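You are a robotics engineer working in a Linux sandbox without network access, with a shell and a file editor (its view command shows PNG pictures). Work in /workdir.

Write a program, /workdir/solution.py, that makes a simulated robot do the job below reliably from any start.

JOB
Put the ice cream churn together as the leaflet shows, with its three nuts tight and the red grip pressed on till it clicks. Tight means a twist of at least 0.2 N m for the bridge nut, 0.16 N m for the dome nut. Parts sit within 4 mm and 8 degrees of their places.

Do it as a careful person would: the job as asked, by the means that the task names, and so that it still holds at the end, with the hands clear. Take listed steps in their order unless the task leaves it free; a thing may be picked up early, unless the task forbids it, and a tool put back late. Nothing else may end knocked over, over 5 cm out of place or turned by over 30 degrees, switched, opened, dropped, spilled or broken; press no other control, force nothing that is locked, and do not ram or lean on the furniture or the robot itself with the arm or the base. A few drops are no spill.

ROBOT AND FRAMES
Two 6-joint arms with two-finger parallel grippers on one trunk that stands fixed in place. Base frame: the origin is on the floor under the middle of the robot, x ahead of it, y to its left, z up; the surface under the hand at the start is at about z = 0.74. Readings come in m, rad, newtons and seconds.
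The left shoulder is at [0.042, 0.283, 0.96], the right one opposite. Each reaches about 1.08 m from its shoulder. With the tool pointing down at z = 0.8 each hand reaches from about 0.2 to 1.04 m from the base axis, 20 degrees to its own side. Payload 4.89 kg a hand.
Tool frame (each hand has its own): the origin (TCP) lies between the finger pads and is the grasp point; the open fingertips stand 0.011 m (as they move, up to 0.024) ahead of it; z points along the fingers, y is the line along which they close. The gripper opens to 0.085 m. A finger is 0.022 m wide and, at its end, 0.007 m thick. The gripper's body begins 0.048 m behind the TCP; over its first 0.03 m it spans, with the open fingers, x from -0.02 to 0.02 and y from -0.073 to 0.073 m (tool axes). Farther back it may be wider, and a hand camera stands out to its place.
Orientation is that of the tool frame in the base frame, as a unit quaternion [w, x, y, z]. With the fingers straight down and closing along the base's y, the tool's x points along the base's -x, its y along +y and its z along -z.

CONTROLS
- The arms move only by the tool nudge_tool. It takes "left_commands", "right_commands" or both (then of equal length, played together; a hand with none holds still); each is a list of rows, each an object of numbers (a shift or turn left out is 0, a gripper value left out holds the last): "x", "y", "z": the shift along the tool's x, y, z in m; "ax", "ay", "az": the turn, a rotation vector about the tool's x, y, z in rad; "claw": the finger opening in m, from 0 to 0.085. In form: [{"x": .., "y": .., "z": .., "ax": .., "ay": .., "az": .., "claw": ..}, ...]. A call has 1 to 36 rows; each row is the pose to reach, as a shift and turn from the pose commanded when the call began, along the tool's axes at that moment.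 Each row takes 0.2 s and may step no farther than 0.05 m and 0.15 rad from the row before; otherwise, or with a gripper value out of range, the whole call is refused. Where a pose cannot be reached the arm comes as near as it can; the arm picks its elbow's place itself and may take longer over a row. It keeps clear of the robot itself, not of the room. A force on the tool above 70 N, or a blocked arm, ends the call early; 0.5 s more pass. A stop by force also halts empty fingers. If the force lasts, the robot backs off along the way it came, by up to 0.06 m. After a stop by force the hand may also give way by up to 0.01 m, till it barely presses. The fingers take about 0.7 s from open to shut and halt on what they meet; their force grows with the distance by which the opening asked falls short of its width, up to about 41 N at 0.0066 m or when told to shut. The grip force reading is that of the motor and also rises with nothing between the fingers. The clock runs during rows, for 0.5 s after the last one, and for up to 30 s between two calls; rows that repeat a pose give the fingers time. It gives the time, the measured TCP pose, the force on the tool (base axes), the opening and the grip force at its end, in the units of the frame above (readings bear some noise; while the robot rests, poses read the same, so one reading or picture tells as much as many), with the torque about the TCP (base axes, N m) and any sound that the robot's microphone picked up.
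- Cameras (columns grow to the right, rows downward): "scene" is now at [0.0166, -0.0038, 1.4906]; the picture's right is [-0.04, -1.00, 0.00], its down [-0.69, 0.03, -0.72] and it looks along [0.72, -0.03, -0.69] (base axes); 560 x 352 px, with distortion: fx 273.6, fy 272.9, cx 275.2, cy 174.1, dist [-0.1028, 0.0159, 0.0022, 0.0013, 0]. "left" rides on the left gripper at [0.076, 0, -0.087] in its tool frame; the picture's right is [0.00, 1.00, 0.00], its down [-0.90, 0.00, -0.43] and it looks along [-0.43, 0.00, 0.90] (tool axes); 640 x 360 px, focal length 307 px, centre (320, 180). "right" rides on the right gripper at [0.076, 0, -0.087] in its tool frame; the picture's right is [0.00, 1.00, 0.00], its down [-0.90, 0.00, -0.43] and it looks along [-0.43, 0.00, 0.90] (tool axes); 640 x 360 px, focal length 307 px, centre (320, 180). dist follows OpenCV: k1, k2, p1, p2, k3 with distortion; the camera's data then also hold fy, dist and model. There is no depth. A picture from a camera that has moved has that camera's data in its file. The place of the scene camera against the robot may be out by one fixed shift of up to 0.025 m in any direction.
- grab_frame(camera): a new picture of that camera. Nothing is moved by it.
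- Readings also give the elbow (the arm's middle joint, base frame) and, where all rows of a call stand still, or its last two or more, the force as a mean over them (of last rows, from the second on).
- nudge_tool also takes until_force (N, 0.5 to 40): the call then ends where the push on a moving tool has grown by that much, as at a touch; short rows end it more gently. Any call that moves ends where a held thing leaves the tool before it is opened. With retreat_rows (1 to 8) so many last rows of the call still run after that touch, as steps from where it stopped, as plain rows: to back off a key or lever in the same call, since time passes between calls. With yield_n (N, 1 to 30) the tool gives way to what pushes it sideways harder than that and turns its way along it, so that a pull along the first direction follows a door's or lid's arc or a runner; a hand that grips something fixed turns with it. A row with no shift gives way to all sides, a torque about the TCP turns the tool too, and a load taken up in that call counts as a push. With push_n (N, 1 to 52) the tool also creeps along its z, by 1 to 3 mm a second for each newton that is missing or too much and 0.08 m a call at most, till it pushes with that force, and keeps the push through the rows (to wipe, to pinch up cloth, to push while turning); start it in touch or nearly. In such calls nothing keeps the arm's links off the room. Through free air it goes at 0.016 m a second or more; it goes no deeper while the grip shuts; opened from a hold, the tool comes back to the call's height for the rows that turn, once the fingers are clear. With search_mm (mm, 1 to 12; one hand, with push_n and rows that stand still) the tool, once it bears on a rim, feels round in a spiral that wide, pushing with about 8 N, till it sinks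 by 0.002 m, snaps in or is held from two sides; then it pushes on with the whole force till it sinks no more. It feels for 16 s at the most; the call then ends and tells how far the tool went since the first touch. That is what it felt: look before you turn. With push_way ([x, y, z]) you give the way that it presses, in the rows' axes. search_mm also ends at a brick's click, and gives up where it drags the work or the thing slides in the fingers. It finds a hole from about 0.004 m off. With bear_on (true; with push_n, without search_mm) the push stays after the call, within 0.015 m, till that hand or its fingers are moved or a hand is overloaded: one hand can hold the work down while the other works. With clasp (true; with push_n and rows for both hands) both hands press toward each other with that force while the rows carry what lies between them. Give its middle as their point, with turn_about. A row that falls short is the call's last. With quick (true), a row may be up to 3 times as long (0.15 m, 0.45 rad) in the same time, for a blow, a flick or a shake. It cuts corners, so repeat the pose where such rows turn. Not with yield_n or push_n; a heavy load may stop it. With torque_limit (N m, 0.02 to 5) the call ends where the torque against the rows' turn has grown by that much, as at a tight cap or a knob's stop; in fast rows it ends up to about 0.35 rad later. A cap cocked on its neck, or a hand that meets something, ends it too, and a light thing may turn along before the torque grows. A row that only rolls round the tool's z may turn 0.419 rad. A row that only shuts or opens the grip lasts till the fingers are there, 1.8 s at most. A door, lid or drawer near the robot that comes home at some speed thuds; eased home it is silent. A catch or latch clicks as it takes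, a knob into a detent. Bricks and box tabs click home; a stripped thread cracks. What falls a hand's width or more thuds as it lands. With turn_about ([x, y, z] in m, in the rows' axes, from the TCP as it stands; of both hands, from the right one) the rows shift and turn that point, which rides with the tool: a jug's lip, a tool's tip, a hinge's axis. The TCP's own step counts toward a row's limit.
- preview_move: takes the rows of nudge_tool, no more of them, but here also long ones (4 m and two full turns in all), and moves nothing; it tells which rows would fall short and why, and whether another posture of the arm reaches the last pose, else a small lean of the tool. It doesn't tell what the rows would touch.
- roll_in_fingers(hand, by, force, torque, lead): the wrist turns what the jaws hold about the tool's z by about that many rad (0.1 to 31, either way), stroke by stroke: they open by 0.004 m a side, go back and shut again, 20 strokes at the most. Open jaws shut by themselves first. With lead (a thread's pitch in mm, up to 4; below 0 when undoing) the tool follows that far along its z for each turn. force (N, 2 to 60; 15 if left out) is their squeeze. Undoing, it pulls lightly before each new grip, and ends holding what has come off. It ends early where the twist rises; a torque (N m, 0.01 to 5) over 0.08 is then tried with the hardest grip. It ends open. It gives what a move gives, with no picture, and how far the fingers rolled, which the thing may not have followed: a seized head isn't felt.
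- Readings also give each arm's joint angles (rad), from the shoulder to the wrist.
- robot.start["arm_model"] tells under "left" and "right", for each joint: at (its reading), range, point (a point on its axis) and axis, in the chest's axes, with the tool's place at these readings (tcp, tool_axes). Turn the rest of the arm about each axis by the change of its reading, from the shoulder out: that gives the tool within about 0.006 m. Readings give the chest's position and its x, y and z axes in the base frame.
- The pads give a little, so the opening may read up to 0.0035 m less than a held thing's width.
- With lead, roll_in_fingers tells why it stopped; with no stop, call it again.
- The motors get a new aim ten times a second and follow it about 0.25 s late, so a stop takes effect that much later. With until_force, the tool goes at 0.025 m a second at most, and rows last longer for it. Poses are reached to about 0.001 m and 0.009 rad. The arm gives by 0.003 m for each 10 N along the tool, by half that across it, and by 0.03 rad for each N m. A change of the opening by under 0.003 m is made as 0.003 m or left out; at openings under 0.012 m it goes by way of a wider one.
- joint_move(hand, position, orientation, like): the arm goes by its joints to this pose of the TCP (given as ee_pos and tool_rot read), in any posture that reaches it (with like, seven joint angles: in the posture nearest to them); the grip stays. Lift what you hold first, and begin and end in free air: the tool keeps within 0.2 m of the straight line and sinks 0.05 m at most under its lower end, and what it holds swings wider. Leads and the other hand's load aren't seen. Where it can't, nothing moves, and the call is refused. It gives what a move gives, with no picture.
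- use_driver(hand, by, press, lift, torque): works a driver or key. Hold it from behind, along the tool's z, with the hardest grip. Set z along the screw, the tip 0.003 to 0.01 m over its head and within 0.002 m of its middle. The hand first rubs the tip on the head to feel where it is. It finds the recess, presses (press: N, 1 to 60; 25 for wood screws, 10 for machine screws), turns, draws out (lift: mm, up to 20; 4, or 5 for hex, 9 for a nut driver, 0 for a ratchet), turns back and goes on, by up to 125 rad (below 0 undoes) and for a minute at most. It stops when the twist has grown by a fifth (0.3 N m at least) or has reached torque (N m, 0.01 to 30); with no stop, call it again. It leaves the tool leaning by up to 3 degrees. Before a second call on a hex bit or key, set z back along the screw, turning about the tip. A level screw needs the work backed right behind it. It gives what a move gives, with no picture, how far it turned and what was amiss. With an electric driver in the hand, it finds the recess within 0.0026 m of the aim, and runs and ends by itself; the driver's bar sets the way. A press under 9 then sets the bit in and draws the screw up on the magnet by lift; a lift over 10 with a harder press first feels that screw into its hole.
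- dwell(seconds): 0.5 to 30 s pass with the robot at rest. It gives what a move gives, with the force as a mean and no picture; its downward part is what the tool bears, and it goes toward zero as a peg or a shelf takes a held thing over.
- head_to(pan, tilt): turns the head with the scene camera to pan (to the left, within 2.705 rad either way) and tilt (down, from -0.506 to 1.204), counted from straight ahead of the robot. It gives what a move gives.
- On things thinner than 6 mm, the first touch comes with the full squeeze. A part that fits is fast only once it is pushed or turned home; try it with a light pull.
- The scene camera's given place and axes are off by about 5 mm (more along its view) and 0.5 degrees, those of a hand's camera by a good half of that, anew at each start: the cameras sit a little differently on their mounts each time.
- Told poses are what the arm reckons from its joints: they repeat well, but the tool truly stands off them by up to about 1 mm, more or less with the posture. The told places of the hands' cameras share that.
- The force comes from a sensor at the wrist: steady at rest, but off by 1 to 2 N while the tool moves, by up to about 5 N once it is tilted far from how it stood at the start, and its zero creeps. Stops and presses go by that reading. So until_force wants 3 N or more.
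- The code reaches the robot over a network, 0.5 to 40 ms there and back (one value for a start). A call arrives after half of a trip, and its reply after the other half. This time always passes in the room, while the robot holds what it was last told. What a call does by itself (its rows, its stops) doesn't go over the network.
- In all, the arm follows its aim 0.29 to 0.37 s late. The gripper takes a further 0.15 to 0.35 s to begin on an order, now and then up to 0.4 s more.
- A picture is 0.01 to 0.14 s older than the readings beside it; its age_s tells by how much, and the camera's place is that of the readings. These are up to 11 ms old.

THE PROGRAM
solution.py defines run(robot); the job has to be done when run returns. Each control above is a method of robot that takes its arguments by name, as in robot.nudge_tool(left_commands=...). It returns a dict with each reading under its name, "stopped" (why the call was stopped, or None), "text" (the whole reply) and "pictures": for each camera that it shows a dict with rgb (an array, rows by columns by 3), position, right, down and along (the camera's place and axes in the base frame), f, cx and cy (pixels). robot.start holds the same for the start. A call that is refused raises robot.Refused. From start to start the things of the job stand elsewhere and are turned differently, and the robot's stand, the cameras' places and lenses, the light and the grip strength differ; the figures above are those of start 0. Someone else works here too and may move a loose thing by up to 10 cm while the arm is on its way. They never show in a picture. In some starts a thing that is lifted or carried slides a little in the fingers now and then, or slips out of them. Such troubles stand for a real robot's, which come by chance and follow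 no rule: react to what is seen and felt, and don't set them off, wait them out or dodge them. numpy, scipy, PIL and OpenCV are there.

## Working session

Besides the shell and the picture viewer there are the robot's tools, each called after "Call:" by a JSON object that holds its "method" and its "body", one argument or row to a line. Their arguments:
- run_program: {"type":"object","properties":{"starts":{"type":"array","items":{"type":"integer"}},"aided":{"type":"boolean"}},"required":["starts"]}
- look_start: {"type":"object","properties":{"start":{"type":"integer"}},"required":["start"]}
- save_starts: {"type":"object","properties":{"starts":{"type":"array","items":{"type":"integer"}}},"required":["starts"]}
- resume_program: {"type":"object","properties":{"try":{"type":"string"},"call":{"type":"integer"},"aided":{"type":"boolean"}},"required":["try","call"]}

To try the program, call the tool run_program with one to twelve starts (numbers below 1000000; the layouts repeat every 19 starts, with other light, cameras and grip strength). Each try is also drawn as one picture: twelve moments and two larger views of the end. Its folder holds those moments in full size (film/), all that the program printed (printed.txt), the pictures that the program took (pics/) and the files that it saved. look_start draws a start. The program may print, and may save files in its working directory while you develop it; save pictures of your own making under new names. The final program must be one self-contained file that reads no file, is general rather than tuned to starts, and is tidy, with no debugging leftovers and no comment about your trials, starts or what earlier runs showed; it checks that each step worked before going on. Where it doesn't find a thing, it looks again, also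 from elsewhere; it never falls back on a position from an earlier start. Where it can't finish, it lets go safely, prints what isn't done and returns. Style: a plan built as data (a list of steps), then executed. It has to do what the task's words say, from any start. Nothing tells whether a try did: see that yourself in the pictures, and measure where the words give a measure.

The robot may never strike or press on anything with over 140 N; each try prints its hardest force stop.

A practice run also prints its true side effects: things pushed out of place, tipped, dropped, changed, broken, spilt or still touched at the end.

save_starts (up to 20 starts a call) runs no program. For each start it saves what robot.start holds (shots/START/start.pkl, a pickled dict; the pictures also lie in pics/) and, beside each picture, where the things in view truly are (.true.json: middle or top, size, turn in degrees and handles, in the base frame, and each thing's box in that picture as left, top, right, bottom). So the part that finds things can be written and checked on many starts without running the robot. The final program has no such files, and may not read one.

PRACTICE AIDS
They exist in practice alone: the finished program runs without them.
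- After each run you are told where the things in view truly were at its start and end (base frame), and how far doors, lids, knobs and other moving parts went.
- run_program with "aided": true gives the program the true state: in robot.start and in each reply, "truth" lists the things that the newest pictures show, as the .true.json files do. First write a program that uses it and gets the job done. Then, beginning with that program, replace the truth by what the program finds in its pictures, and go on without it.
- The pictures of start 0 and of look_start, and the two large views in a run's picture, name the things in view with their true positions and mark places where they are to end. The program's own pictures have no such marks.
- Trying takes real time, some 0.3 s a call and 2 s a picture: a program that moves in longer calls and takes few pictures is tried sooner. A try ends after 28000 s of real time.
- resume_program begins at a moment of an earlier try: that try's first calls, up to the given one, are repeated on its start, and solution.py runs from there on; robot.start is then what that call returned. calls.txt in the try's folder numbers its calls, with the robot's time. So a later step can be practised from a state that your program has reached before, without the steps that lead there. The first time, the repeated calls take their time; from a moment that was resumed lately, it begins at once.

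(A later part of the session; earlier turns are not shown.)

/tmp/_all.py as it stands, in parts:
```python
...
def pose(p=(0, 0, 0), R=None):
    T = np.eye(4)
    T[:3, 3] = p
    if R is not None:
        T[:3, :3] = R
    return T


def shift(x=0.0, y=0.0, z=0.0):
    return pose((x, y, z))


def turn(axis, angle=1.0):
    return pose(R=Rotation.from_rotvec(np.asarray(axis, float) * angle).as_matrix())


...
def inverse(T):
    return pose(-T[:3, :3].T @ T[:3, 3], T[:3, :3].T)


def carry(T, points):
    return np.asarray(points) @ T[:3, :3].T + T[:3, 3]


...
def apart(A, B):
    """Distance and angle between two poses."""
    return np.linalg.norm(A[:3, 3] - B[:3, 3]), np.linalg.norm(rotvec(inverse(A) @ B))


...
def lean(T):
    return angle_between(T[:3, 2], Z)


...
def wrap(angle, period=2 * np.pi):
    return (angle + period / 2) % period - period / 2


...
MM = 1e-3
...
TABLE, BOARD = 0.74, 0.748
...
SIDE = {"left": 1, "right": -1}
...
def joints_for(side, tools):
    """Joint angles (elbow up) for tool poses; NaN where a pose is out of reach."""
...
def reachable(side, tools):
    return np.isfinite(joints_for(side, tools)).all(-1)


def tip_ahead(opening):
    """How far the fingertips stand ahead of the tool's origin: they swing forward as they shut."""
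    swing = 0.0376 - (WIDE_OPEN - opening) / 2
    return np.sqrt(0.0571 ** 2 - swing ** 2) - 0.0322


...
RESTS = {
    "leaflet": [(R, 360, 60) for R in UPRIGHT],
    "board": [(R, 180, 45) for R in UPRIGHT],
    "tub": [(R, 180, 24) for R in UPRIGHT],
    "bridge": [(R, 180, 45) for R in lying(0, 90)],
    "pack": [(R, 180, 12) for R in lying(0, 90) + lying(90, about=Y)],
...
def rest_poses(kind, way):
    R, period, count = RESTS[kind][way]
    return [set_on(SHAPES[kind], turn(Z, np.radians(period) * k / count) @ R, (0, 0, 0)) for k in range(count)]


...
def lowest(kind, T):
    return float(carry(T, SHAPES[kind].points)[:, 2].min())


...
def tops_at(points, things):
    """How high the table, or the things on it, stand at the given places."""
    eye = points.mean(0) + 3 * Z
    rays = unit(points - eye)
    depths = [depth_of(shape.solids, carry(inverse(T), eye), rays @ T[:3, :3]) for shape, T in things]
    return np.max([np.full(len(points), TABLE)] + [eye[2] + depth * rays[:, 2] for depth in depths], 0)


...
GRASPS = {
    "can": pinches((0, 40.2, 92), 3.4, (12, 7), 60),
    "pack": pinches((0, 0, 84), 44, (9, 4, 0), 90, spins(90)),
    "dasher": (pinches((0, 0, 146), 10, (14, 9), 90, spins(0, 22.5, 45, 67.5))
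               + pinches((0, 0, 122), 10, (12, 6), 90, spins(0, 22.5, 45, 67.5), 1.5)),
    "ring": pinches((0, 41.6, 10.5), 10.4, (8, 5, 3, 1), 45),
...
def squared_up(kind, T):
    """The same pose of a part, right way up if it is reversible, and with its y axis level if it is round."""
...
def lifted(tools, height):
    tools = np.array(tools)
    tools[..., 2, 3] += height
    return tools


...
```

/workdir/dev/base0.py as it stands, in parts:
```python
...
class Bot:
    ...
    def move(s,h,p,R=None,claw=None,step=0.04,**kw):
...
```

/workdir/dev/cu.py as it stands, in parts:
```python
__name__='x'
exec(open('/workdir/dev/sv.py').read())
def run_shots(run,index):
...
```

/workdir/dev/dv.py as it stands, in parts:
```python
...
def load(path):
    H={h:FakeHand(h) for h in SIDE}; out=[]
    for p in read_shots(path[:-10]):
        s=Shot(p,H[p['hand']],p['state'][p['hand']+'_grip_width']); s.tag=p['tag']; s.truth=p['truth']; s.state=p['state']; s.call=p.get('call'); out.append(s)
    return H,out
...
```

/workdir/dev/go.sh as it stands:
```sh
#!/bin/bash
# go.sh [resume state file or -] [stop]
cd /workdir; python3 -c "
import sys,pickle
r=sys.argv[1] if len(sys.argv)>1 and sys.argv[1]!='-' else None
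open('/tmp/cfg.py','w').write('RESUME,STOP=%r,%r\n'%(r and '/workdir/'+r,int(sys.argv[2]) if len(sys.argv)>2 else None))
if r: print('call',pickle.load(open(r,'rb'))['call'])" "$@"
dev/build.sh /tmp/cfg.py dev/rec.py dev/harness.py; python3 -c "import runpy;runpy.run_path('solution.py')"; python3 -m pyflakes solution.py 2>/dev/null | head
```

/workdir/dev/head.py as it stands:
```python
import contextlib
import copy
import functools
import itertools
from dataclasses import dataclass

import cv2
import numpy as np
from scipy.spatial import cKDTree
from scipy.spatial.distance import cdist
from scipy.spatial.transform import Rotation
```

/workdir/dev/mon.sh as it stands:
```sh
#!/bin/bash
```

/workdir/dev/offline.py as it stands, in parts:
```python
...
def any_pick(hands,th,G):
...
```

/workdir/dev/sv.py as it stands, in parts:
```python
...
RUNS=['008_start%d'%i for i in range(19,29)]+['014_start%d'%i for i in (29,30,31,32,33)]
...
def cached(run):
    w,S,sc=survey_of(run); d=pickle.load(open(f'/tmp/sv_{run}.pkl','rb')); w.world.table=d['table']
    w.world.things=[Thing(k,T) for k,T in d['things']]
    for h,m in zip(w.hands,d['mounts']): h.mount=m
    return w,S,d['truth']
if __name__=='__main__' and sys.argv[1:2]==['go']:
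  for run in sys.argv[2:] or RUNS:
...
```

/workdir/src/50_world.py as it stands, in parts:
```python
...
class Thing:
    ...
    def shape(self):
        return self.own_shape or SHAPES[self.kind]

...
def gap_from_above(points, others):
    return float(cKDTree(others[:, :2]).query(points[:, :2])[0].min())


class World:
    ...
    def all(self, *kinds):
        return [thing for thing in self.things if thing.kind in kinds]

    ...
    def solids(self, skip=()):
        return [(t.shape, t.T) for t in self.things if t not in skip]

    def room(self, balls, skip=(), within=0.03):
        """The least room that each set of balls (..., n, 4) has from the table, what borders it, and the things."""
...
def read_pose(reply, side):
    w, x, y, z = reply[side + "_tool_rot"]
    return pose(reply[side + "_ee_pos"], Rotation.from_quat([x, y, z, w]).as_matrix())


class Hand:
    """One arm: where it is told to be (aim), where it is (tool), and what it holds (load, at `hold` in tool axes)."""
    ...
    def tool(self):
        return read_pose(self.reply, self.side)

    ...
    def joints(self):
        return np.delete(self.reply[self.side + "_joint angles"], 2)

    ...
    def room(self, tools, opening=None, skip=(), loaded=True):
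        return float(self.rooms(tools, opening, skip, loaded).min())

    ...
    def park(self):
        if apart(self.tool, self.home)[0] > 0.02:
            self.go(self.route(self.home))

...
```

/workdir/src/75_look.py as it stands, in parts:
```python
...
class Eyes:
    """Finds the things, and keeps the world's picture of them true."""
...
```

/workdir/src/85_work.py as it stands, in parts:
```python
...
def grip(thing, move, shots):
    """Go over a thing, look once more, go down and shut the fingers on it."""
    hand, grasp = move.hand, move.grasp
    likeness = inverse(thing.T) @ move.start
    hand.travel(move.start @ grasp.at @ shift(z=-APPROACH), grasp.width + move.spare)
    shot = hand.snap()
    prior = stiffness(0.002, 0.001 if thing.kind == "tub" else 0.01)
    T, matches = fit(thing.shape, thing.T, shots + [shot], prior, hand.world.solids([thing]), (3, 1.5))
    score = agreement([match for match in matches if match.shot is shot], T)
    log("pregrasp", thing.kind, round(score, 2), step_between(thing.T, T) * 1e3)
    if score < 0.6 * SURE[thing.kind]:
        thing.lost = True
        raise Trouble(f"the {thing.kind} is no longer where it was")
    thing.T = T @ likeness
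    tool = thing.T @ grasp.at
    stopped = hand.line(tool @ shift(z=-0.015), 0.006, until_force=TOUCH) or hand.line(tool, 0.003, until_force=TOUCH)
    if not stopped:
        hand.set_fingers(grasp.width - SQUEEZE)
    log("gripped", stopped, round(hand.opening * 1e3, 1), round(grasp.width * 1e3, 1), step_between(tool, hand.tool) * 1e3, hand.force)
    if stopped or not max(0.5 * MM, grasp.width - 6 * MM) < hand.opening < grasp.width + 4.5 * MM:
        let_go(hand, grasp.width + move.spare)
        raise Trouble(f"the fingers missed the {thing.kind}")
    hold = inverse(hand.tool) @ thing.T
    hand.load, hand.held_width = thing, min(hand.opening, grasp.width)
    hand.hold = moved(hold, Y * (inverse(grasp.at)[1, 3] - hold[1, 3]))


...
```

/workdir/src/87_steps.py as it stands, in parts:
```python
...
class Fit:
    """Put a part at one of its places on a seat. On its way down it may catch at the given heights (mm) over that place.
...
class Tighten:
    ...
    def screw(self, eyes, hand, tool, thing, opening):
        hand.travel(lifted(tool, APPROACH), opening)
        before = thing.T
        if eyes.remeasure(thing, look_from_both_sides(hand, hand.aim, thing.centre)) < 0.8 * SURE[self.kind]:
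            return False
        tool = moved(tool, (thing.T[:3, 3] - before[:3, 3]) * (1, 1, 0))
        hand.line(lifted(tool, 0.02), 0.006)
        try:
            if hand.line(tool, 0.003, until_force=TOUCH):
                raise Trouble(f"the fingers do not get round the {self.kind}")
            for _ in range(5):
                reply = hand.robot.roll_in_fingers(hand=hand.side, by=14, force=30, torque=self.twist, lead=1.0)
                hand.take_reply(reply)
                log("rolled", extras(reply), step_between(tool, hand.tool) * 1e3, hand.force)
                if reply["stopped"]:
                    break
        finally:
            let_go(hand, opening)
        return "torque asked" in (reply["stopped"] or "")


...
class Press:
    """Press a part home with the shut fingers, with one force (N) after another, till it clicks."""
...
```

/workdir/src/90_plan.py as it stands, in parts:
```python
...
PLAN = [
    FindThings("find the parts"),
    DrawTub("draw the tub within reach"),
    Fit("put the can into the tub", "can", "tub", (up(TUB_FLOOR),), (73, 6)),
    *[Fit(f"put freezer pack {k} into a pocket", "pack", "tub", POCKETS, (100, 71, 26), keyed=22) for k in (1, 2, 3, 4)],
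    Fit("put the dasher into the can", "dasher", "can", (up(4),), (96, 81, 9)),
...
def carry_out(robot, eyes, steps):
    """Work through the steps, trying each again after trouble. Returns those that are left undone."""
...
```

```bash
cd /workdir; cat src/40_vision.py src/60_find.py; cat dev/ev.py dev/lg.sh dev/stat.py dev/mon.sh; ls /tmp/sv_*
```

```text
# ----------------------------------------------------------------------------- pictures

EDGE_CONTRAST = 9.0
NOMINAL_MOUNT = pose((0.0764, 0, -0.0864), [[0, -0.90266, -0.43036], [1, 0, 0], [0, -0.43036, 0.90266]])


def ramp(value, zero, one):
    return np.clip((value - zero) / (one - zero), 0, 1)


# Each paint is told by how warm (red less blue), how tinted (green less the two) and how light a pixel is.
PAINTS = {
    "grey": lambda warm, tint, light: ramp(np.abs(warm), 0.27, 0.13) * ramp(light, 0.22, 0.35),
    "white": lambda warm, tint, light: ramp(np.abs(warm - 0.06), 0.27, 0.17) * ramp(light, 0.62, 0.8),
    "green": lambda warm, tint, light: ramp(tint - 0.1 * warm, 0.05, 0.11) * ramp(warm, 0.2, 0.05),
    "blue": lambda warm, tint, light: ramp(warm, -0.15, -0.35) * ramp(tint, 0.13, 0.08),
    "orange": lambda warm, tint, light: ramp(0.12 * warm - tint, 0.06, 0.11) * ramp(tint, -0.23, -0.17) * ramp(warm, 0.1, 0.25),
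    "red": lambda warm, tint, light: ramp(tint + 0.12 * np.maximum(warm, 0), -0.06, -0.12),
    "brass": lambda warm, tint, light: np.maximum(ramp(tint, 0.04, 0.1), ramp(warm + tint, 0.56, 0.68)) * ramp(warm, -0.05, 0.05),
    "dark": lambda warm, tint, light: ramp(light + 0.9 * warm, 0.52, 0.36) * ramp(np.abs(tint), 0.13, 0.08),
}


def nudged(T, step):
    """The pose T shifted by step[:3] and turned about its own origin by step[3:], in the outer axes."""
    return pose(T[:3, 3] + step[:3], turn(step[3:])[:3, :3] @ T[:3, :3])


def step_between(A, B):
    return np.r_[B[:3, 3] - A[:3, 3], rotvec(B @ inverse(A))]


def grain_of(image):
    """The run of an image's edges: at each pixel the doubled angle of its slope, as a vector of length 0 to 1."""
    across, down = (cv2.Sobel(image, cv2.CV_32F, *order, scale=1 / 8) for order in ((1, 0), (0, 1)))
    xx, yy, xy = ((a * b).sum(-1) for a, b in ((across, across), (down, down), (across, down)))
    return np.dstack([xx - yy, 2 * xy]) / (xx + yy + EDGE_CONTRAST ** 2)[..., None]


def doubled(normals):
    return np.stack([normals[..., 0] ** 2 - normals[..., 1] ** 2, 2 * normals[..., 0] * normals[..., 1]], -1)


class Shot:
    """A picture with its camera's place. That of a hand's camera follows from the tool pose and the mount."""

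    def __init__(self, picture, hand=None, opening=WIDE_OPEN):
        self.hand, self.opening, self.screens = hand, opening, []
        self.rgb = np.ascontiguousarray(np.asarray(picture["rgb"])[..., :3])
        self.focal, self.middle = picture["f"], np.array([picture["cx"], picture["cy"]]) - 0.5
        if "dist" in picture:
            lens, pinhole = (np.array([[self.focal, 0, self.middle[0]], [0, fy, self.middle[1]], [0, 0, 1]])
                             for fy in (picture["fy"], self.focal))
            self.rgb = cv2.undistort(self.rgb, lens, np.array(picture["dist"], float), None, pinhole)
        self.smooth = cv2.GaussianBlur(self.rgb.astype(np.float32), (0, 0), 0.7)
        axes = Rotation.from_matrix(np.column_stack([picture[k] for k in ("right", "down", "along")]))
        self.tool = pose(picture["position"], axes.as_matrix()) @ inverse(NOMINAL_MOUNT)
        self.masks, self.grains = {}, {}

    @property
    def camera(self):
        return self.tool @ (self.hand.mount if self.hand else NOMINAL_MOUNT)

    def pixels(self, points):
        q = carry(inverse(self.camera), points)
        return q[..., :2] / np.maximum(q[..., 2:], 1e-3) * self.focal + self.middle

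    def rays(self, pixels):
        flat = (np.asarray(pixels, float) - self.middle) / self.focal
        return unit(np.concatenate([flat, np.ones_like(flat[..., :1])], -1)) @ self.camera[:3, :3].T

    def on_level(self, pixels, height):
        eye, rays = self.camera[:3, 3], self.rays(pixels)
        return eye + rays * ((height - eye[2]) / np.minimum(rays[..., 2:], -1e-3))

    def plan(self, image, points):
        """One of this picture's images at a grid of points in space; zero where the picture doesn't show them."""
        pixels = self.pixels(points)
        shown = self.inside(pixels) * sample(self.clear_view(), pixels)
        values = sample(image, np.clip(pixels, -1, 2000))
        return values * (shown if values.ndim == 2 else shown[..., None]).astype(np.float32)

    def clear_view(self):
        """One where the picture shows the room, zero where it shows the fingers."""
        if "clear" not in self.masks:
            self.masks["clear"] = np.ones(self.rgb.shape[:2], np.float32)
            for shape, T in self.fingers():
                self.masks["clear"] -= cv2.dilate(self.cover(shape, T), np.ones((7, 7)))
        return self.masks["clear"]

    def cover(self, shape, T):
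        """The part of the picture that a shape covers, taking each of its solids as convex."""
        covered = np.zeros(self.rgb.shape[:2], np.float32)
        for solid in shape.solids:
            pixels = np.clip(self.pixels(carry(T, solid.samples[::3, 0])), -3000, 3000)
            cv2.fillConvexPoly(covered, cv2.convexHull(np.round(pixels * 8).astype(np.int32)), 1, shift=3)
        return covered

    def mask(self, paint):
        if paint not in self.masks:
            red, green, blue = np.moveaxis(self.smooth, -1, 0)
            light = np.maximum(np.maximum(red, green), blue)
            warm, tint = (red - blue) / (light + 20), (green - (red + blue) / 2) / (light + 20)
            self.masks[paint] = PAINTS[paint](warm, tint, light / 255).astype(np.float32)
        return self.masks[paint]

    def grain(self, blur):
        if blur not in self.grains:
            self.grains[blur] = cv2.GaussianBlur(grain_of(self.smooth), (0, 0), blur).astype(np.float16)
        return self.grains[blur].astype(np.float32)

    def fingers(self):
        return [(finger_shape(round(self.opening / MM)), self.tool)] if self.hand else []

    def inside(self, pixels, border=3):
        height, width = self.rgb.shape[:2]
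        return ((pixels >= border) & (pixels <= (width - 1 - border, height - 1 - border))).all(-1)

    def faces(self, shape, T):
        """Whether any of a shape may be in the picture."""
        depth = carry(inverse(self.camera), carry(T, shape.centre))[2]
        return depth > 0.02 and self.inside(self.pixels(carry(T, shape.centre)), -1.3 * shape.radius / depth * self.focal)

    def hidden(self, points, things):
        """Which points lie behind one of the things."""
        eye = self.camera[:3, 3]
        reach = np.linalg.norm(points - eye, axis=1)
        rays = (points - eye) / reach[:, None]
        met = np.full(len(points), np.inf)
        for shape, T in things:
            to = carry(T, shape.centre) - eye
            if len(rays) and to @ to - (rays @ to).max() ** 2 < shape.radius ** 2:
                met = np.minimum(met, depth_of(shape.solids, carry(inverse(T), eye), rays @ T[:3, :3]))
        return met < reach - 1.5 * MM


def sample(image, pixels):
    """An image's values at an (n, m, 2) array of pixel places."""
    pixels = np.asarray(pixels, np.float32)
    return cv2.remap(image, pixels[..., 0], pixels[..., 1], cv2.INTER_LINEAR, borderMode=cv2.BORDER_REPLICATE)


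class Match:
    """A shape's visible edge points in one picture, each with the picture's edges that lie near it."""

    def __init__(self, shot, shape, T, reach, others=(), spacing=3.0, strictness=0.75):
        self.shot = shot
        eye = carry(inverse(T), shot.camera[:3, 3])
        scale = np.linalg.norm(eye - shape.centre) / shot.focal
        points, along, out, paints, outline = shape.edges(eye, max(spacing * scale, shape.radius / 40))
        self.total = max(len(points), 1)
        world = carry(T, points)
        pixels = shot.pixels(world)
        keep = np.flatnonzero(shot.inside(pixels))
        keep = keep[~shot.hidden(world[keep], others)]
        self.points, self.pixels, paints, outline = points[keep], pixels[keep], paints[keep], outline[keep]
        self.outline = outline
        if not len(keep):
            return
        tangent = unit(shot.pixels(carry(T, self.points + MM * along[keep])) - self.pixels)
        self.normals = tangent[:, ::-1] * (1, -1)
        away = shot.pixels(carry(T, self.points + MM * out[keep])) - self.pixels
        self.normals *= np.where((self.normals * away).sum(1) < 0, -1, 1)[:, None]

        steps = np.arange(-np.ceil(reach) - 2.5, np.ceil(reach) + 2.6, 0.5)
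        line = self.pixels[:, None] + steps[:, None] * self.normals[:, None]
        one, other = (sample(shot.smooth, line + sign * tangent[:, None]) for sign in (-1, 1))
        colour = (one + other + sample(shot.smooth, line)) / 3
        rise = np.linalg.norm(colour[:, 2:] - colour[:, :-2], axis=-1)
        slant = np.linalg.norm(one - other, axis=-1)[:, 1:-1] / 2
        before, here, after = rise[:, 3:-5], rise[:, 4:-4], rise[:, 5:-3]
        peak = (here >= before) & (here > after)
        bend = np.minimum(before - 2 * here + after, -1e-6)
        self.offsets = steps[5:-5] + np.where(peak, 0.25 * (before - after) / bend, 0)
        straight = here ** 2 / (here ** 2 + 4 * slant[:, 4:-4] ** 2 + 1e-6)
        self.quality = peak * straight * here ** 2 / (here ** 2 + EDGE_CONTRAST ** 2)
        for paint in set(paints) - {""}:
            rows = paints == paint
            cover = sample(shot.mask(paint), line[rows])
            inner, outer = cover[:, 1:-9], cover[:, 9:-1]
            fits = np.where(outline[rows, None], inner * (1 - 0.7 * outer), 0.8 * np.maximum(inner, outer))
            self.quality[rows] *= 1 - strictness * (1 - fits)

    def __len__(self):
        return len(self.points)

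    def misses(self, T, sigma):
        """For each point, how far its likeliest edge lies from it at pose T, and how sure that edge is."""
        now = ((self.shot.pixels(carry(T, self.points)) - self.pixels) * self.normals).sum(1)
        gaps = self.offsets - now[:, None]
        weights = self.quality * np.exp(-0.5 * (gaps / sigma) ** 2)
        best = weights.argmax(1)[:, None]
        return np.take_along_axis(gaps, best, 1)[:, 0], np.take_along_axis(weights, best, 1)[:, 0]

    def equations(self, T, sigma):
        """Weighted rows for a step of the shape, the same for a step of the camera's mount, and their targets."""
        gaps, weights = self.misses(T, sigma)
        world, camera = carry(T, self.points), self.shot.camera
        q = carry(inverse(camera), world)
        pull = np.column_stack([self.normals, -(self.normals * q[:, :2]).sum(1) / q[:, 2]]) * self.shot.focal / q[:, 2:]
        pull = pull @ camera[:3, :3].T
        weights = np.sqrt(weights * min(1.0, 40 / len(self)))[:, None] / (0.35 + 0.15 * sigma)
        by_shape = np.hstack([pull, np.cross(world - T[:3, 3], pull)])
        axes = self.shot.tool[:3, :3]
        by_mount = -np.hstack([pull @ axes, np.cross(world - camera[:3, 3], pull) @ axes])
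        return by_shape * weights, by_mount * weights, gaps * weights[:, 0]

    def scan(self, poses, blur):
        """For each of many poses near the one matched, how well the picture's edges run along the shape's."""
        world = self.points @ poses[:, :3, :3].transpose(0, 2, 1) + poses[:, None, :3, 3]
        return (sample(self.shot.grain(blur), self.shot.pixels(world)) * doubled(self.normals)).sum((1, 2))


def stiffness(shifts, turns, axes=np.eye(3)):
    """The information matrix of a pose known to these spreads along and about the given axes."""
    both = np.kron(np.eye(2), axes)
    return both @ np.diag(np.r_[np.broadcast_to(shifts, 3), np.broadcast_to(turns, 3)] ** -2.0) @ both.T


def matches_for(shape, T, shots, reach, others=(), strictness=0.75):
    matches = [Match(shot, shape, T, reach, [*others, *shot.fingers(), *shot.screens], strictness=strictness)
               for shot in shots if shot.faces(shape, T)]
    return [m for m in matches if len(m) > 5]


def fit(shape, T, shots, prior, others=(), reaches=(8, 4, 2), anchor=None):
    """Move a pose till the shape's edges lie on the pictures' edges. Returns the pose and the last matches."""
    anchor = T if anchor is None else anchor
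    for reach in reaches:
        matches = matches_for(shape, T, shots, reach, others, 0.75 if reach > 1.9 else 0.3)
        for sigma in np.geomspace(reach * 0.8, reach * 0.4, 5):
            H, g = prior.copy(), prior @ step_between(T, anchor)
            for match in matches:
                rows, _, targets = match.equations(T, sigma)
                H, g = H + rows.T @ rows, g + rows.T @ targets
            T = nudged(T, np.linalg.solve(H, g))
    return T, matches


def agreement(matches, T, slack=1.0):
    """The share of the edge points that lie on a fitting edge of the pictures."""
    return float(sum(m.misses(T, slack)[1].sum() for m in matches) / (sum(len(m) for m in matches) + 15))


def centre_mount(hand, shots):
    """Shift a hand's camera till its picture of the finger pads matches."""
    for span, blur in ((13, 2.0), (3, 0.7)):
        along = np.linspace(-span, span, 13) * MM
        shifts = np.array([shift(x, y, z) for x in along for y in along for z in along])
        score = sum(Match(s, s.fingers()[0][0], s.tool, 1, spacing=4).scan(s.tool @ shifts, blur) for s in shots)
        hand.mount = moved(hand.mount, -shifts[score.argmax(), :3, 3])


def calibrate(hand, shots, landmarks):
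    """Fit how a camera sits on its hand, from the finger pads and from level things at known heights."""
    poses = [T for _, T in landmarks]
    size = 6 * (len(poses) + 1)
    for reach in (5, 3, 2, 1.5):
        pads = [Match(s, s.fingers()[0][0], s.tool, min(reach, 3)) for s in shots if s.opening > 0.08]
        seen = [matches_for(shape, T, shots, reach) for (shape, _), T in zip(landmarks, poses)]
        for sigma in np.geomspace(reach * 0.7, reach * 0.4, 4):
            H, g = np.zeros((size, size)), np.zeros(size)
            H[:6, :6] = stiffness(0.004, 0.006)
            g[:6] = H[:6, :6] @ step_between(hand.mount, NOMINAL_MOUNT)
            for match in pads:
                _, rows, targets = match.equations(match.shot.tool, min(sigma, 1.2))
                H[:6, :6] += rows.T @ rows
                g[:6] += rows.T @ targets
            for i, (matches, T) in enumerate(zip(seen, poses)):
                own, prior = np.arange(6) + 6 * (i + 1), stiffness((0.01, 0.01, 0.0004), (0.0005, 0.0005, 0.05))
                H[np.ix_(own, own)] += prior
                g[own] += prior @ step_between(T, landmarks[i][1])
                for match in matches:
                    by_shape, by_mount, targets = match.equations(T, sigma)
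                    rows, both = np.hstack([by_mount, by_shape]), np.r_[:6, own]
                    H[np.ix_(both, both)] += rows.T @ rows
                    g[both] += rows.T @ targets
            steps = np.linalg.solve(H, g).reshape(-1, 6)
            hand.mount = nudged(hand.mount, steps[0])
            poses = [nudged(T, step) for T, step in zip(poses, steps[1:])]


# ----------------------------------------------------------------------------- finding things


def grid_over(T, xs, ys):
    return carry(T, np.stack(np.broadcast_arrays(xs[:, None], ys[None], 0.0), -1))


def find_table(shots):
    """The pose of the middle of the table's front edge, x pointing over the table, and how well it shows."""
    cell, band = 0.01, 4
    xs, ys = np.arange(0.25, 1.45, cell), np.arange(-1.1, 1.1, cell)
    top = np.pad(np.ones((50, round(TABLE_WIDTH / cell)), np.float32), ((band, 0), (band, band)))
    border = top - cv2.blur(top, (2 * band + 1,) * 2, borderType=cv2.BORDER_REPLICATE)
    sides = grain_of(np.dstack([255 * top] * 3))[..., 0]
    best = (-np.inf, None)
    for yaw in np.radians(np.arange(-90, 90.1, 1.5)):
        T = shift(z=TABLE) @ turn(Z, yaw)
        grid, score = grid_over(T, xs, ys), 0
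        for shot in shots:
            runs = grain_of(shot.plan(shot.smooth, grid))[..., 0] * cv2.erode(shot.plan(shot.clear_view(), grid), None)
            score += cv2.matchTemplate(shot.plan(shot.mask("grey"), grid), border, cv2.TM_CCORR) / border.clip(0).sum()
            score += cv2.matchTemplate(runs, sides, cv2.TM_CCORR) / np.abs(sides).sum()
        row, column = np.unravel_index(score.argmax(), score.shape)
        if score.max() > best[0]:
            best = score.max(), T @ shift(xs[row + band] - cell / 2, ys[column + band] + (TABLE_WIDTH - cell) / 2)
    return best[1], best[0] / len(shots)


def lying(*degrees, about=X):
    return [turn(about, np.radians(d)) for d in degrees]


UPRIGHT = [np.eye(4)]
# The ways a thing can rest, each with the turn after which it looks the same and the steps in which that is tried.
RESTS = {
    "leaflet": [(R, 360, 60) for R in UPRIGHT],
    "board": [(R, 180, 45) for R in UPRIGHT],
    "tub": [(R, 180, 24) for R in UPRIGHT],
    "bridge": [(R, 180, 45) for R in lying(0, 90)],
    "pack": [(R, 180, 12) for R in lying(0, 90) + lying(90, about=Y)],
    "can": [(R, 0, 1) for R in UPRIGHT] + [(R, 360, 24) for R in lying(10, 90)],
    "ring": [(R, 0, 1) for R in lying(0, 180)],
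    "lid": [(R, 0, 1) for R in lying(0, 180)],
    "dasher": [(R, 90, 8) for R in UPRIGHT] + [(R @ turn(Z, np.pi / 4), 360, 60) for R in lying(90)],
    "crank": [(R, 360, 30) for R in lying(0, 90, -90, 150)],
    "grip": [(R, 0, 1) for R in lying(0, 180)] + [(R, 360, 16) for R in lying(88)],
    "nut": [(R, 0, 1) for R in lying(0, 180)] + [(R, 360, 14) for R in lying(43, 90)],
    "bush": [(R, 0, 1) for R in lying(0, 180)] + [(R, 360, 14) for R in lying(35, 90)],
    "dome": [(R, 0, 1) for R in lying(0, 180)] + [(R, 360, 8) for R in lying(30, 90, 135)],
    "spacer": [(R, 0, 1) for R in UPRIGHT] + [(R, 360, 8) for R in lying(35)] + [(R, 180, 6) for R in lying(90)],
}
SUPPORT = {"leaflet": TABLE, "board": TABLE, "tub": TABLE, "bridge": 0.754}


def set_on(shape, R, place):
    """The pose with orientation R whose middle is over a place and whose lowest point is at that place's height."""
    low = (shape.points @ R[2, :3]).min()
    return pose(np.subtract(place, (*(R[:2, :3] @ shape.centre), low)), R[:3, :3])


@functools.cache
def rest_poses(kind, way):
    R, period, count = RESTS[kind][way]
    return [set_on(SHAPES[kind], turn(Z, np.radians(period) * k / count) @ R, (0, 0, 0)) for k in range(count)]


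CELL, LEVEL, MARGIN = 0.003, 0.008, 85


@functools.cache
def probes(kind, way, index):
    """Where a resting thing, seen from above, has edges and paint: cell, level and weight, by kind of map."""
    shape, T = SHAPES[kind], rest_poses(kind, way)[index]
    points, along, out, paints, outline = shape.edges(carry(inverse(T), (0, 0, 2.0)), 2 * MM)
    points, along, out = carry(T, points), along @ T[:3, :3].T, out @ T[:3, :3].T
    rows = np.flatnonzero(np.abs(along[:, 2]) < 0.5)
    rows = rows[np.unique(np.linspace(0, len(rows) - 1, 70).astype(int))]
    normals = unit(along[rows, 1::-1] * (1, -1))
    normals *= np.where((normals * out[rows, :2]).sum(1) < 0, -1, 1)[:, None]
    levels = np.round((points[rows, 2] + SUPPORT.get(kind, 0.745) - TABLE) / LEVEL).astype(int)
    found = []
    for point, normal, level_, paint, rim in zip(points[rows, :2], normals, levels, paints[rows], outline[rows]):
        cells = np.round((point + np.outer((0, -3, 5), normal) * MM) / CELL).astype(int)
        across, slanted = doubled(normal[::-1]) / len(rows)
        found += [("across", level_, *cells[0], across), ("slanted", level_, *cells[0], slanted)]
        if paint and rim:
            share = 0.6 / (outline[rows] & (paints[rows] != "")).sum()
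            found += [(paint, level_, *cells[1], share), (paint, level_, *cells[2], -0.7 * share)]
    if kind == "dasher" and lean(T) < 0.1:
        found += [("upright", level_, 0, 0, 0.15) for level_ in range(11, 22)]
    return found


class PlanView:
    """Several pictures laid over one another as seen from above, level by level."""

    def __init__(self, shots, corner, length, width):
        self.shots, self.corner, self.maps = shots, corner, {}
        self.size = round(length / CELL), round(width / CELL)

    def layer(self, name, level_):
        if (name, level_) not in self.maps:
            fine = (np.arange(2 * count) / 2 - 0.25 for count in self.size)
            grid = grid_over(self.corner @ shift(z=level_ * LEVEL), *(CELL * steps for steps in fine))
            total = seen = 0
            for shot in self.shots:
                if name in PAINTS:
                    total += shot.plan(shot.mask(name), grid[::2, ::2])[..., None]
                    seen += shot.plan(shot.clear_view(), grid[::2, ::2])
                else:
                    shown = cv2.erode(shot.plan(shot.clear_view(), grid), np.ones((5, 5)))
                    runs = grain_of(shot.plan(shot.smooth, grid)) * shown[..., None]
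                    runs = cv2.resize(runs, self.size[::-1], interpolation=cv2.INTER_AREA)
                    outward_ = unit(((grid[::2, ::2] - shot.camera[:3, 3]) @ self.corner[:3, :3])[..., 1::-1])
                    upright = cv2.GaussianBlur(-(runs * doubled(outward_)).sum(-1), (0, 0), 1.2)
                    total += np.dstack([runs, upright.astype(np.float32)])
                    seen += shown[::2, ::2]
            for k, key in enumerate([name] if name in PAINTS else ["across", "slanted", "upright"]):
                self.maps[key, level_] = np.pad(cv2.GaussianBlur(total[..., k] / (seen + 0.5), (0, 0), 0.7), MARGIN)
        return self.maps[name, level_]

    def candidates(self, kind, way, taken, count):
        """The likeliest poses of a kind of thing that rests in a given way, away from the things given as taken."""
        rows, columns = self.size
        best, which = np.full(self.size, -1.0, np.float32), np.zeros(self.size, int)
        for index in range(len(rest_poses(kind, way))):
            votes = np.zeros(self.size, np.float32)
            for name, level_, i, j, weight in probes(kind, way, index):
                window = self.layer(name, level_)[MARGIN + i:MARGIN + i + rows, MARGIN + j:MARGIN + j + columns]
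                cv2.scaleAdd(window, float(weight), votes, votes)
            which[votes > best] = index
            best = np.maximum(best, votes)
        for shape, T in taken:
            cells = carry(inverse(self.corner) @ T, shape.skin)[:, 1::-1] / CELL
            cv2.fillConvexPoly(best, cv2.convexHull(np.round(cells).astype(np.int32)), -1)
        found = []
        for _ in range(count):
            i, j = np.unravel_index(best.argmax(), self.size)
            height = SUPPORT.get(kind, 0.745) - TABLE
            found.append((float(best[i, j]), self.corner @ shift(i * CELL, j * CELL, height) @ rest_poses(kind, way)[which[i, j]]))
            cv2.circle(best, (int(j), int(i)), int(np.clip(SHAPES[kind].radius / 2 / CELL, 4, 10)), -1, -1)
        return found


LOOSE = stiffness((0.01, 0.01, 0.004), (0.15, 0.15, 0.3))
FLAT = stiffness((0.02, 0.02, 0.0003), (0.0005, 0.0005, 0.3))


def lowest(kind, T):
    return float(carry(T, SHAPES[kind].points)[:, 2].min())


def about(point, R):
    return pose(point) @ R @ pose(-np.asarray(point))


def tops_at(points, things):
    """How high the table, or the things on it, stand at the given places."""
    eye = points.mean(0) + 3 * Z
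    rays = unit(points - eye)
    depths = [depth_of(shape.solids, carry(inverse(T), eye), rays @ T[:3, :3]) for shape, T in things]
    return np.max([np.full(len(points), TABLE)] + [eye[2] + depth * rays[:, 2] for depth in depths], 0)


def plausibility(kind, T, others):
    """One for a pose at which a thing rests on what is under it, less if it is sunk into that, floats or is overturned."""
    skin = carry(T, SHAPES[kind].skin)
    clear = skin[:, 2] - tops_at(skin, others)
    return ramp(np.percentile(clear, 10), -0.0065, -0.003) * ramp(clear.min(), 0.018, 0.009) * (0.85 if lean(T) > 2 else 1)


def best_fit(kind, guesses, shots, others):
    """The pose near one of the guesses at which a resting thing fits the pictures best, after how well it does."""
    shape, always_flat = SHAPES[kind], SUPPORT.get(kind) == TABLE

    def tried(guess):
        T, matches = fit(shape, guess, shots, FLAT if always_flat else LOOSE, others, (12, 6, 3) if always_flat else (6, 3, 2))
        return agreement(matches, T) * (1 if always_flat else plausibility(kind, T, others)), T

    score, T = max(map(tried, guesses), key=first)
    if lean(T) > 0.3:
        score, T = max((score, T), tried(about(carry(T, shape.centre), turn(Z, np.pi)) @ T), key=first)
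    return score, T


def all_rests(kind, point, others):
    floor = min(tops_at(point[None], others)[0], TABLE + 0.03)
    return [shift(*point[:2], floor) @ T for way in range(len(RESTS[kind])) for T in rest_poses(kind, way)]


def sightings(kind, view, others, taken):
    """The places where a kind of thing may be, as (score, pose), the likeliest first."""
    shape, places = SHAPES[kind], []
    guesses = sorted((guess for way in range(len(RESTS[kind])) for guess in view.candidates(kind, way, taken, 2)), key=first)[::-1]
    for vote, T in guesses:
        if kind == "dasher" or vote >= 0.55 * guesses[0][0]:
            middle = carry(T, shape.centre)
            same = [group for point, group in places if np.linalg.norm((point - middle)[:2]) < 0.012]
            if same:
                same[0].append(T)
            else:
                places.append((middle, [T] + (all_rests(kind, middle, others) if shape.radius < 0.025 and len(places) < 4 else [])))
    return sorted((best_fit(kind, group, view.shots, others) for _, group in places), key=first)[::-1] or [(0.0, np.eye(4))]


exec(open('/workdir/dev/dv.py').read()); exec(open('/workdir/dev/offline.py').read())
def first_truth(run,upto=('0',)):
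    P=pickle.load(open(f'runs/{run}/start.pkl','rb')); out=list(P.get('truth') or [])
    for p in read_shots(run):
        if p['tag'].split(' ')[0] in upto or p['tag']=='' or p['tag']=='survey':
            for t in p['truth'] or []:
                if not any(o['name']==t['name'] and np.linalg.norm(np.subtract(o['centre'],t['centre']))<0.004 for o in out): out.append(t)
    return [t for t in out if t['name'] in NAMES]
def errors(things,truth):
    bad=[]
    for t in truth:
        k=NAMES[t['name']]; c=[np.linalg.norm(o.centre-t['centre']) for o in things if o.kind==k]
        if not c or min(c)>.006: bad.append((k,t['centre'],t['tilt'],round(min(c,default=9)*1e3)))
    return bad
#!/bin/bash
# lg.sh run from to : log between step indices
awk -v a="$2" -v b="${3:-$2}" '/\] == /{on=($3>=a && $3<=b)} on' /workdir/runs/$1/log.txt | sed -e 's/  */ /g' -e 's/\[ /[/g' | cut -c1-${W:-170}
import re,sys,glob,collections
import numpy as np
rows=collections.defaultdict(list)
for f in sorted(sum([glob.glob(f'/workdir/runs/{p}*/log.txt') for p in sys.argv[1:]],[])):
    st=f.split('start')[1].split('/')[0]; cur=None; pecks=[]
    for l in open(f):
        m=re.match(r'\[\d+\] == (\d+)',l)
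        if m: cur=int(m[1]); pecks=[]
        m=re.match(r'\[\d+\] peck .*? (-?[\d.]+) \[([^\]]*)\]',l)
        if m: pecks.append((float(m[1]),[float(x) for x in m[2].split()]))
        m=re.match(r'\[\d+\] confirm (\w+) ([\d.]+) \[([^\]]*)\] ([\d.]+) ([\d.]+)',l)
        if m:
            z=float(m[3].split()[2]); 
            rows[m[1]+('' if pecks else '*')].append('%s:%s%s|%.2f z%.1f %smm %s°'%(st,('%dx '%len(pecks) if len(pecks)>1 else ''),pecks[-1][0] if pecks else '',float(m[2]),z,m[4],m[5])); pecks=[]
for k,v in rows.items(): print(k,'  '.join(v))
#!/bin/bash
/tmp/sv_008_start19.pkl
/tmp/sv_008_start20.pkl
/tmp/sv_008_start21.pkl
/tmp/sv_008_start22.pkl
/tmp/sv_008_start23.pkl
/tmp/sv_008_start24.pkl
/tmp/sv_008_start25.pkl
/tmp/sv_008_start26.pkl
/tmp/sv_008_start27.pkl
/tmp/sv_008_start28.pkl
/tmp/sv_014_start29.pkl
/tmp/sv_014_start30.pkl
/tmp/sv_014_start31.pkl
/tmp/sv_014_start32.pkl
/tmp/sv_014_start33.pkl
```

```bash
cd /workdir; cat dev/dv.py | head -30; cat > dev/dry.py <<'EOF'
# planning-only dry run: python3 dev/dry.py [drop=RATE] RUN...
exec(open('/workdir/dev/sv.py').read().replace("__name__=='__main__'","False"))
import random, traceback
VERB='v' in sys.argv; RATE=float(([a[5:] for a in sys.argv if a.startswith('drop=')] or [0])[0]); SEED=int(([a[5:] for a in sys.argv if a.startswith('seed=')] or [0])[0])
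class Refused(Exception): pass
class Mock:
    def __init__(s,P):
        s.Refused=Refused; s.start=P; s.T={h:read_pose(P,h) for h in SIDE}; s.w={h:.085 for h in SIDE}; s.block={h:0 for h in SIDE}
        s.calls=s.rows=s.pics=0; s.floor=None; s.drop=None; s.worst=1
    def reply(s,**kw):
        r={'stopped':None,'text':'','t':0,**kw}
        for h in SIDE:
            q=Rotation.from_matrix(s.T[h][:3,:3]).as_quat(); j=joints_for(h,s.T[h])
            r.update({h+'_ee_pos':s.T[h][:3,3].tolist(),h+'_tool_rot':[q[3],*q[:3]],h+'_grip_width':s.w[h],h+'_force':[0,0,0],h+'_joint angles':np.insert(j,2,0).tolist()})
        return r
    def nudge_tool(s,left_commands=None,right_commands=None,**kw):
        s.calls+=1
        for h,rows in (('left',left_commands),('right',right_commands)):
            if not rows: continue
            assert 1<=len(rows)<=36
            T0=prev=s.T[h]; hand=s.hands[h]
            for r in rows:
                T=T0@pose([r.get(k,0) for k in 'xyz'],turn([r.get(k,0) for k in('ax','ay','az')])[:3,:3])
                d,a=apart(prev,T); assert d<=0.05 and a<=0.15,(d,a)
                if not reachable(h,T): NOTES.append('unreachable row %s step %s'%(h,s.step)); T=prev
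                s.T[h]=prev=T; s.rows+=1
                if 'claw' in r: s.w[h]=max(r['claw'],s.block[h])
                if s.floor and 'until_force' in kw and s.floor(T): return s.reply(stopped='force')
            if hand.load and hand.load.kind!='tub' and not s.floor and random.random()<RATE and gap_from_above(hand.load.skin,hand.world.all('tub')[0].skin)>.03:
                th=hand.load; s.w[h]=s.block[h]=0
                for _ in range(200):
                    way=random.randrange(th.kind=='dasher',len(RESTS[th.kind])); R=random.choice(rest_poses(th.kind,way))
                    if abs(wrap(lean(R),np.pi/2))>.1 and th.kind in('can','crank'): continue
                    p=carry(s.T[h]@hand.hold,th.shape.centre)+np.random.normal(size=3)*.04; o=hand.world.solids([th])
                    T=shift(*p[:2],TABLE)@R; T=lifted(T,min(tops_at(carry(T,th.shape.skin),o).max(),BOARD)-TABLE)
                    if hand.world.room(np.c_[carry(T,th.shape.skin),np.zeros(len(th.shape.skin))][None],[th])[0]>-.0005 and carry(inverse(hand.world.table),p)[0]>.05: break
                th.true=T; NOTES.append('DROP %s lean %d'%(th.kind,np.degrees(lean(T))))
        return s.reply(heard='snap' if 'push_n' in kw else '')
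    def roll_in_fingers(s,**kw): return s.reply(stopped='torque asked')
class Dummy:
    def __init__(s,hand): s.hand=hand; s.tool=hand.tool; s.camera=s.tool@hand.mount; M.pics+=1
Hand.snap=lambda s: Dummy(s)
def fit(shape,T,*a,**k): return T,[]
def agreement(*a): return .7
def check_hold(*a,**k): pass
def calibrate(*a): pass
def search(s,thing,*a):
    T=thing.__dict__.pop('true',thing.T); return [(.7,squared_up(thing.kind,T))]
Eyes.search=search; Eyes.follow=Eyes.tell_from_twin=lambda *a: None
_grip,_let_go,_lower,_set_down,_fork,_press=grip,let_go,Fit.lower,set_down,pin_forked,Press.do
def grip(th,move,shots): M.block[move.hand.side]=move.grasp.width; _grip(th,move,shots)
def let_go(hand,o): M.block[hand.side]=0; _let_go(hand,o)
def lower(s,hand,goal,mouth,holes):
    def floor(T):
        P=T@hand.hold; return P[2,3]-goal[2,3]<(s.catches[0] if s.threaded and np.hypot(*(P[:2,3]-goal[:2,3]))>.003 else s.rest)*MM
    M.floor=floor
    try: return _lower(s,hand,goal,mouth,holes)
    finally: M.floor=None
def set_down(hand,goal):
    _set_down(hand,goal); [t for t in hand.world.things if apart(t.T,goal)[0]<.006][0].T=goal
def pin_forked(hand,tool): M.block[hand.side]=.0064; return _fork(hand,tool)
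def press(s,eyes):
    z=eyes.world.all('grip')[0].T[2,3]+.0396+tip_ahead(0); M.floor=lambda T:T[2,3]<z
    try: _press(s,eyes)
    finally: M.floor=None
Fit.lower=lower; Press.do=press
def log(*a):
    if a[0]=='STEP': M.step=[s is a[1] for s in PLAN].index(True); t=time.time(); (t-M.t>25) and NOTES.append('%ds before %d'%(t-M.t,M.step)); M.t=t
    if a[0] in('aside','TROUBLE','steady','towed') or a[0]=='move' and max(a[3])>40: NOTES.append('%d:%s'%(M.step,' '.join(str(np.round(x,2) if isinstance(x,(np.ndarray,float)) else x) for x in a)))
    if VERB: sys.stdout.write(' '.join(map(str,a))[:150]+'\n')
def print(*a): pass
for run in [a for a in sys.argv[1:] if 'start' in a] or RUNS:
    random.seed(SEED); np.random.seed(SEED); NOTES=[]; t0=time.time(); w,S,tr=cached(run); M=Mock(w.robot.start); M.t=t0; w.robot=M; M.hands={h.side:h for h in w.hands}
    for h in w.hands: h.robot=M
    for t in w.world.things: t.margin={'board':0,'leaflet':.01,'racks':MM,'holders':MM}.get(t.kind,3*MM)
    try:
        undone=carry_out(M,w,PLAN[1:]); [h.park() for h in w.hands]
    except Exception: NOTES.append(traceback.format_exc()[-700:]); undone=PLAN
    sys.stdout.write('%s %s %ds calls %d rows %d pics %d | %s\n'%(run,'FAILED '+undone[0].name if undone else 'ok',time.time()-t0,M.calls,M.rows,M.pics,'; '.join(NOTES))); sys.stdout.flush()
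EOF
dev/go.sh; timeout 500 python3 dev/dry.py 008_start19
```

```text
import glob,pickle,time,json,sys
import os
for _f in ('/workdir/v/a.png',):
    if os.path.exists(_f): os.remove(_f)
_src=open('/workdir/dev/head.py').read()+''.join(open(f).read() for f in sorted(glob.glob('/workdir/src/*.py')))
open('/tmp/_all.py','w').write(_src)
exec(compile(_src,'/tmp/_all.py','exec'))
np.set_printoptions(precision=3,suppress=True,linewidth=170)
class FakeHand:
    def __init__(s,side): s.side=side; s.mount=NOMINAL_MOUNT.copy()
def load(path):
    H={h:FakeHand(h) for h in SIDE}; out=[]
    for p in read_shots(path[:-10]):
        s=Shot(p,H[p['hand']],p['state'][p['hand']+'_grip_width']); s.tag=p['tag']; s.truth=p['truth']; s.state=p['state']; s.call=p.get('call'); out.append(s)
    return H,out
def savei(n,im): cv2.imwrite(n,np.ascontiguousarray(im[...,::-1]))
def overlay(shot,shape,T,size=400,others=(),gamma=0.8,centre=None,radius=None,dots=True):
    c=carry(T,shape.centre if centre is None else centre); d=np.linalg.norm(c-shot.camera[:3,3])
    px=shot.pixels(c); r=(radius or shape.radius)/d*shot.focal*1.15+3; k=size/(2*r)
    A=np.array([[k,0,size/2-k*px[0]],[0,k,size/2-k*px[1]]])
    im=cv2.warpAffine((255*(shot.rgb/255.)**gamma).astype(np.uint8),A,(size,size),flags=cv2.INTER_CUBIC)
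    if dots:
        m=Match(shot,shape,T,2,list(others)+(shot.fingers() if not np.allclose(T,shot.tool) else []),spacing=min(3,7/k))
        if len(m):
            w=m.misses(T,1.0)[1]
            for p,q in zip(m.pixels,w):
                cv2.circle(im,tuple(np.round((A@[*p,1])*16).astype(int)),14,(0,255,0) if q>0.4 else (255,0,255),-1,cv2.LINE_AA,4)
    return im
def grid(ims,cols):
    ims=list(ims)
008_start19 ok 54s calls 346 rows 3380 pics 158 | 1:towed None [0 0 0]; 6:move left 1.4 [45, 45]; 19:steady 0.0 left [ 0.19  0.84 -0.5 ]; 21:move right 0.7 [31, 60]
```

```bash
cd /workdir; export OMP_NUM_THREADS=1 OPENBLAS_NUM_THREADS=1; (timeout 560 python3 dev/dry.py 008_start2{0,1,2,3,4,5,6} > /tmp/d1.txt 2>&1 &  timeout 560 python3 dev/dry.py 008_start2{7,8} 014_start{29,30,31,32,33} > /tmp/d2.txt 2>&1; wait); cat /tmp/d1.txt /tmp/d2.txt | cut -c1-900
```

```text
008_start27 ok 59s calls 385 rows 3725 pics 166 | 1:towed None [0 0 0]; 6:aside pack 0 [0.64 0.14 0.74]; 19:steady -1.05 left [-0.22  0.84 -0.5 ]; 21:move right 0.7 [27, 60]
008_start28 FAILED put the other bridge nut on its stud 388s calls 249 rows 2523 pics 118 | 1:aside ring 0 [0.82 0.24 0.75]; 1:towed None [0 0 0]; 5:move left 1.4 [45, 45]; 6:move left 1.4 [30, 60]; 13:aside bush 0 [ 0.64 -0.27  0.75]; 13:TROUBLE no grasp on the nut was found; 85s before 13; 13:TROUBLE no grasp on the nut was found; 44s before 13; 13:TROUBLE no grasp on the nut was found; 45s before 13; 13:TROUBLE no grasp on the nut was found; 45s before 13; 13:TROUBLE no grasp on the nut was found; 44s before 13; 13:TROUBLE no grasp on the nut was found; 45s before 13; 13:TROUBLE no grasp on the nut was found
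014_start29 ok 40s calls 393 rows 3798 pics 170 | 1:towed None [0 0 0]; 4:aside pack 0 [0.7  0.54 0.74]; 5:aside pack 0 [0.7  0.54 0.74]; 6:aside pack 0 [0.81 0.54 0.74]; 19:steady 0.0 left [ 0.92  0.28 -0.26]; 21:move right 0.0 [2, 90]
014_start30 ok 47s calls 353 rows 3438 pics 158 | 1:towed None [0 0 0]; 19:steady 0.0 right [ 0.42 -0.76 -0.5 ]; 21:move right 0.7 [44, 45]
```

```bash
cd /workdir; export OMP_NUM_THREADS=1 OPENBLAS_NUM_THREADS=1; (timeout 150 python3 -u dev/dry.py v 008_start20 > /tmp/d1.txt 2>&1 &  timeout 150 python3 -u dev/dry.py v 014_start31 > /tmp/d2.txt 2>&1; wait); grep -hE "^(STEP|aside|TROUB|0)" /tmp/d1.txt | cut -c1-100 | tail -8;  echo; grep -hE "^(STEP|aside|TROUB|0)" /tmp/d2.txt | cut -c1-100 | tail -8
```

```text
STEP Fit(name='put freezer pack 3 into a pocket', kind='pack', seat='tub', places=(array([[ 0.707, -
STEP Fit(name='put freezer pack 4 into a pocket', kind='pack', seat='tub', places=(array([[ 0.707, -
STEP Fit(name='put the dasher into the can', kind='dasher', seat='can', places=(array([[1.   , 0.   
STEP Fit(name='put the rim ring on the can', kind='ring', seat='can', places=(array([[1.   , 0.   , 
STEP Fit(name='put the lid on the ring', kind='lid', seat='ring', places=(array([[1.   , 0.   , 0.  
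STEP Fit(name='put the bridge on the studs', kind='bridge', seat='tub', places=(array([[1.  , 0.  , 
STEP Fit(name='put a bridge nut on its stud', kind='nut', seat='tub', places=(array([[1.   , 0.   , 
aside spacer 0 [ 0.7   -0.33   0.748]

TROUBLE no grasp on the bush was found
STEP Fit(name='put the bush into the bridge', kind='bush', seat='bridge', places=(array([[1.   , 0. 
TROUBLE no grasp on the bush was found
STEP Fit(name='put the bush into the bridge', kind='bush', seat='bridge', places=(array([[1.   , 0. 
TROUBLE no grasp on the bush was found
STEP Fit(name='put the bush into the bridge', kind='bush', seat='bridge', places=(array([[1.   , 0. 
TROUBLE no grasp on the bush was found
014_start31 FAILED put the bush into the bridge 104s calls 272 rows 2663 pics 129 | 1:aside ring 0 [
```

```bash
cd /workdir; cat > /tmp/t.py <<'EOF'
exec(open('/workdir/dev/sv.py').read().replace("__name__=='__main__'","False"))
for run in ['008_start20','008_start28','014_start31']:
    w,S,tr=cached(run)
    for t in w.world.things: t.margin={'board':0,'leaflet':.01,'racks':MM,'holders':MM}.get(t.kind,3*MM)
    for th in w.world.all('nut','bush','dome','spacer','grip'):
        th.margin=0
        print(run,th.kind,th.centre,round(np.degrees(lean(th.T))),round(lowest(th.kind,th.T),4),[ (t['centre'],t['tilt']) for t in tr if np.linalg.norm(th.centre-t['centre'])<.01],any_pick(w.hands,th,GRASPS[th.kind])[:130])
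        th.margin=.003
EOF
python3 /tmp/t.py
```

```text
008_start20 grip [ 0.631 -0.433  0.759] 87 0.7471 [] ok right lean 3 cost 0.0
008_start20 bush [ 0.835 -0.284  0.756] 3 0.7463 [([0.835, -0.284, 0.758], 0)] ok right lean 3 cost 0.0
008_start20 dome [ 0.746 -0.149  0.758] 3 0.7475 [([0.746, -0.149, 0.758], 0)] ok right lean 3 cost 0.0
008_start20 spacer [ 0.753 -0.391  0.753] 1 0.747 [([0.753, -0.391, 0.754], 0)] ok right lean 1 cost 0.0
008_start20 nut [ 0.726 -0.441  0.749] 7 0.7391 [([0.726, -0.441, 0.75], 8)] ok right lean 9 cost 1.4
008_start20 nut [ 0.611 -0.276  0.755] 105 0.7394 [([0.611, -0.282, 0.753], 90)] ok right lean 21 cost 0.7
008_start28 grip [ 0.859 -0.277  0.76 ] 90 0.7483 [] ok right lean 0 cost 0.0
008_start28 bush [ 0.746 -0.408  0.757] 11 0.746 [([0.748, -0.407, 0.758], 0)] ok right lean 5 cost 0.0
008_start28 dome [ 0.685 -0.19   0.759] 6 0.7477 [([0.685, -0.19, 0.758], 0)] ok right lean 6 cost 0.0
008_start28 spacer [ 0.715 -0.319  0.753] 5 0.7465 [([0.715, -0.318, 0.754], 0)] ok right lean 5 cost 0.7
008_start28 nut [ 0.801 -0.19   0.757] 2 0.7476 [([0.801, -0.19, 0.757], 0)] ok right lean 2 cost 0.0
008_start28 nut [ 0.63  -0.439  0.746] 5 0.7361 [([0.631, -0.438, 0.751], 43)] blocked: -19mm arm12 room[ 0.513 -0.554  1.015] | -19mm arm12 room[ 0.513 -0.554  1.015] | -5mm grip[ 5. 24. 22.] ['board']
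014_start31 grip [ 0.811 -0.316  0.759] 88 0.7469 [] ok right lean 2 cost 0.0
014_start31 bush [ 0.958 -0.333  0.752] 92 0.7388 [([0.958, -0.332, 0.752], 90)] unreachable
014_start31 dome [ 0.82  -0.389  0.751] 73 0.7373 [([0.821, -0.386, 0.758], 0)] ok right lean 2 cost 0.7
014_start31 spacer [ 0.721 -0.432  0.753] 2 0.7475 [([0.721, -0.432, 0.754], 0)] ok right lean 13 cost 0.7
014_start31 nut [ 0.74  -0.347  0.756] 2 0.7473 [([0.74, -0.347, 0.757], 0)] ok right lean 2 cost 0.0
014_start31 nut [ 0.607 -0.356  0.752] 44 0.7409 [([0.607, -0.356, 0.751], 43)] ok right lean 11 cost 0.0
```

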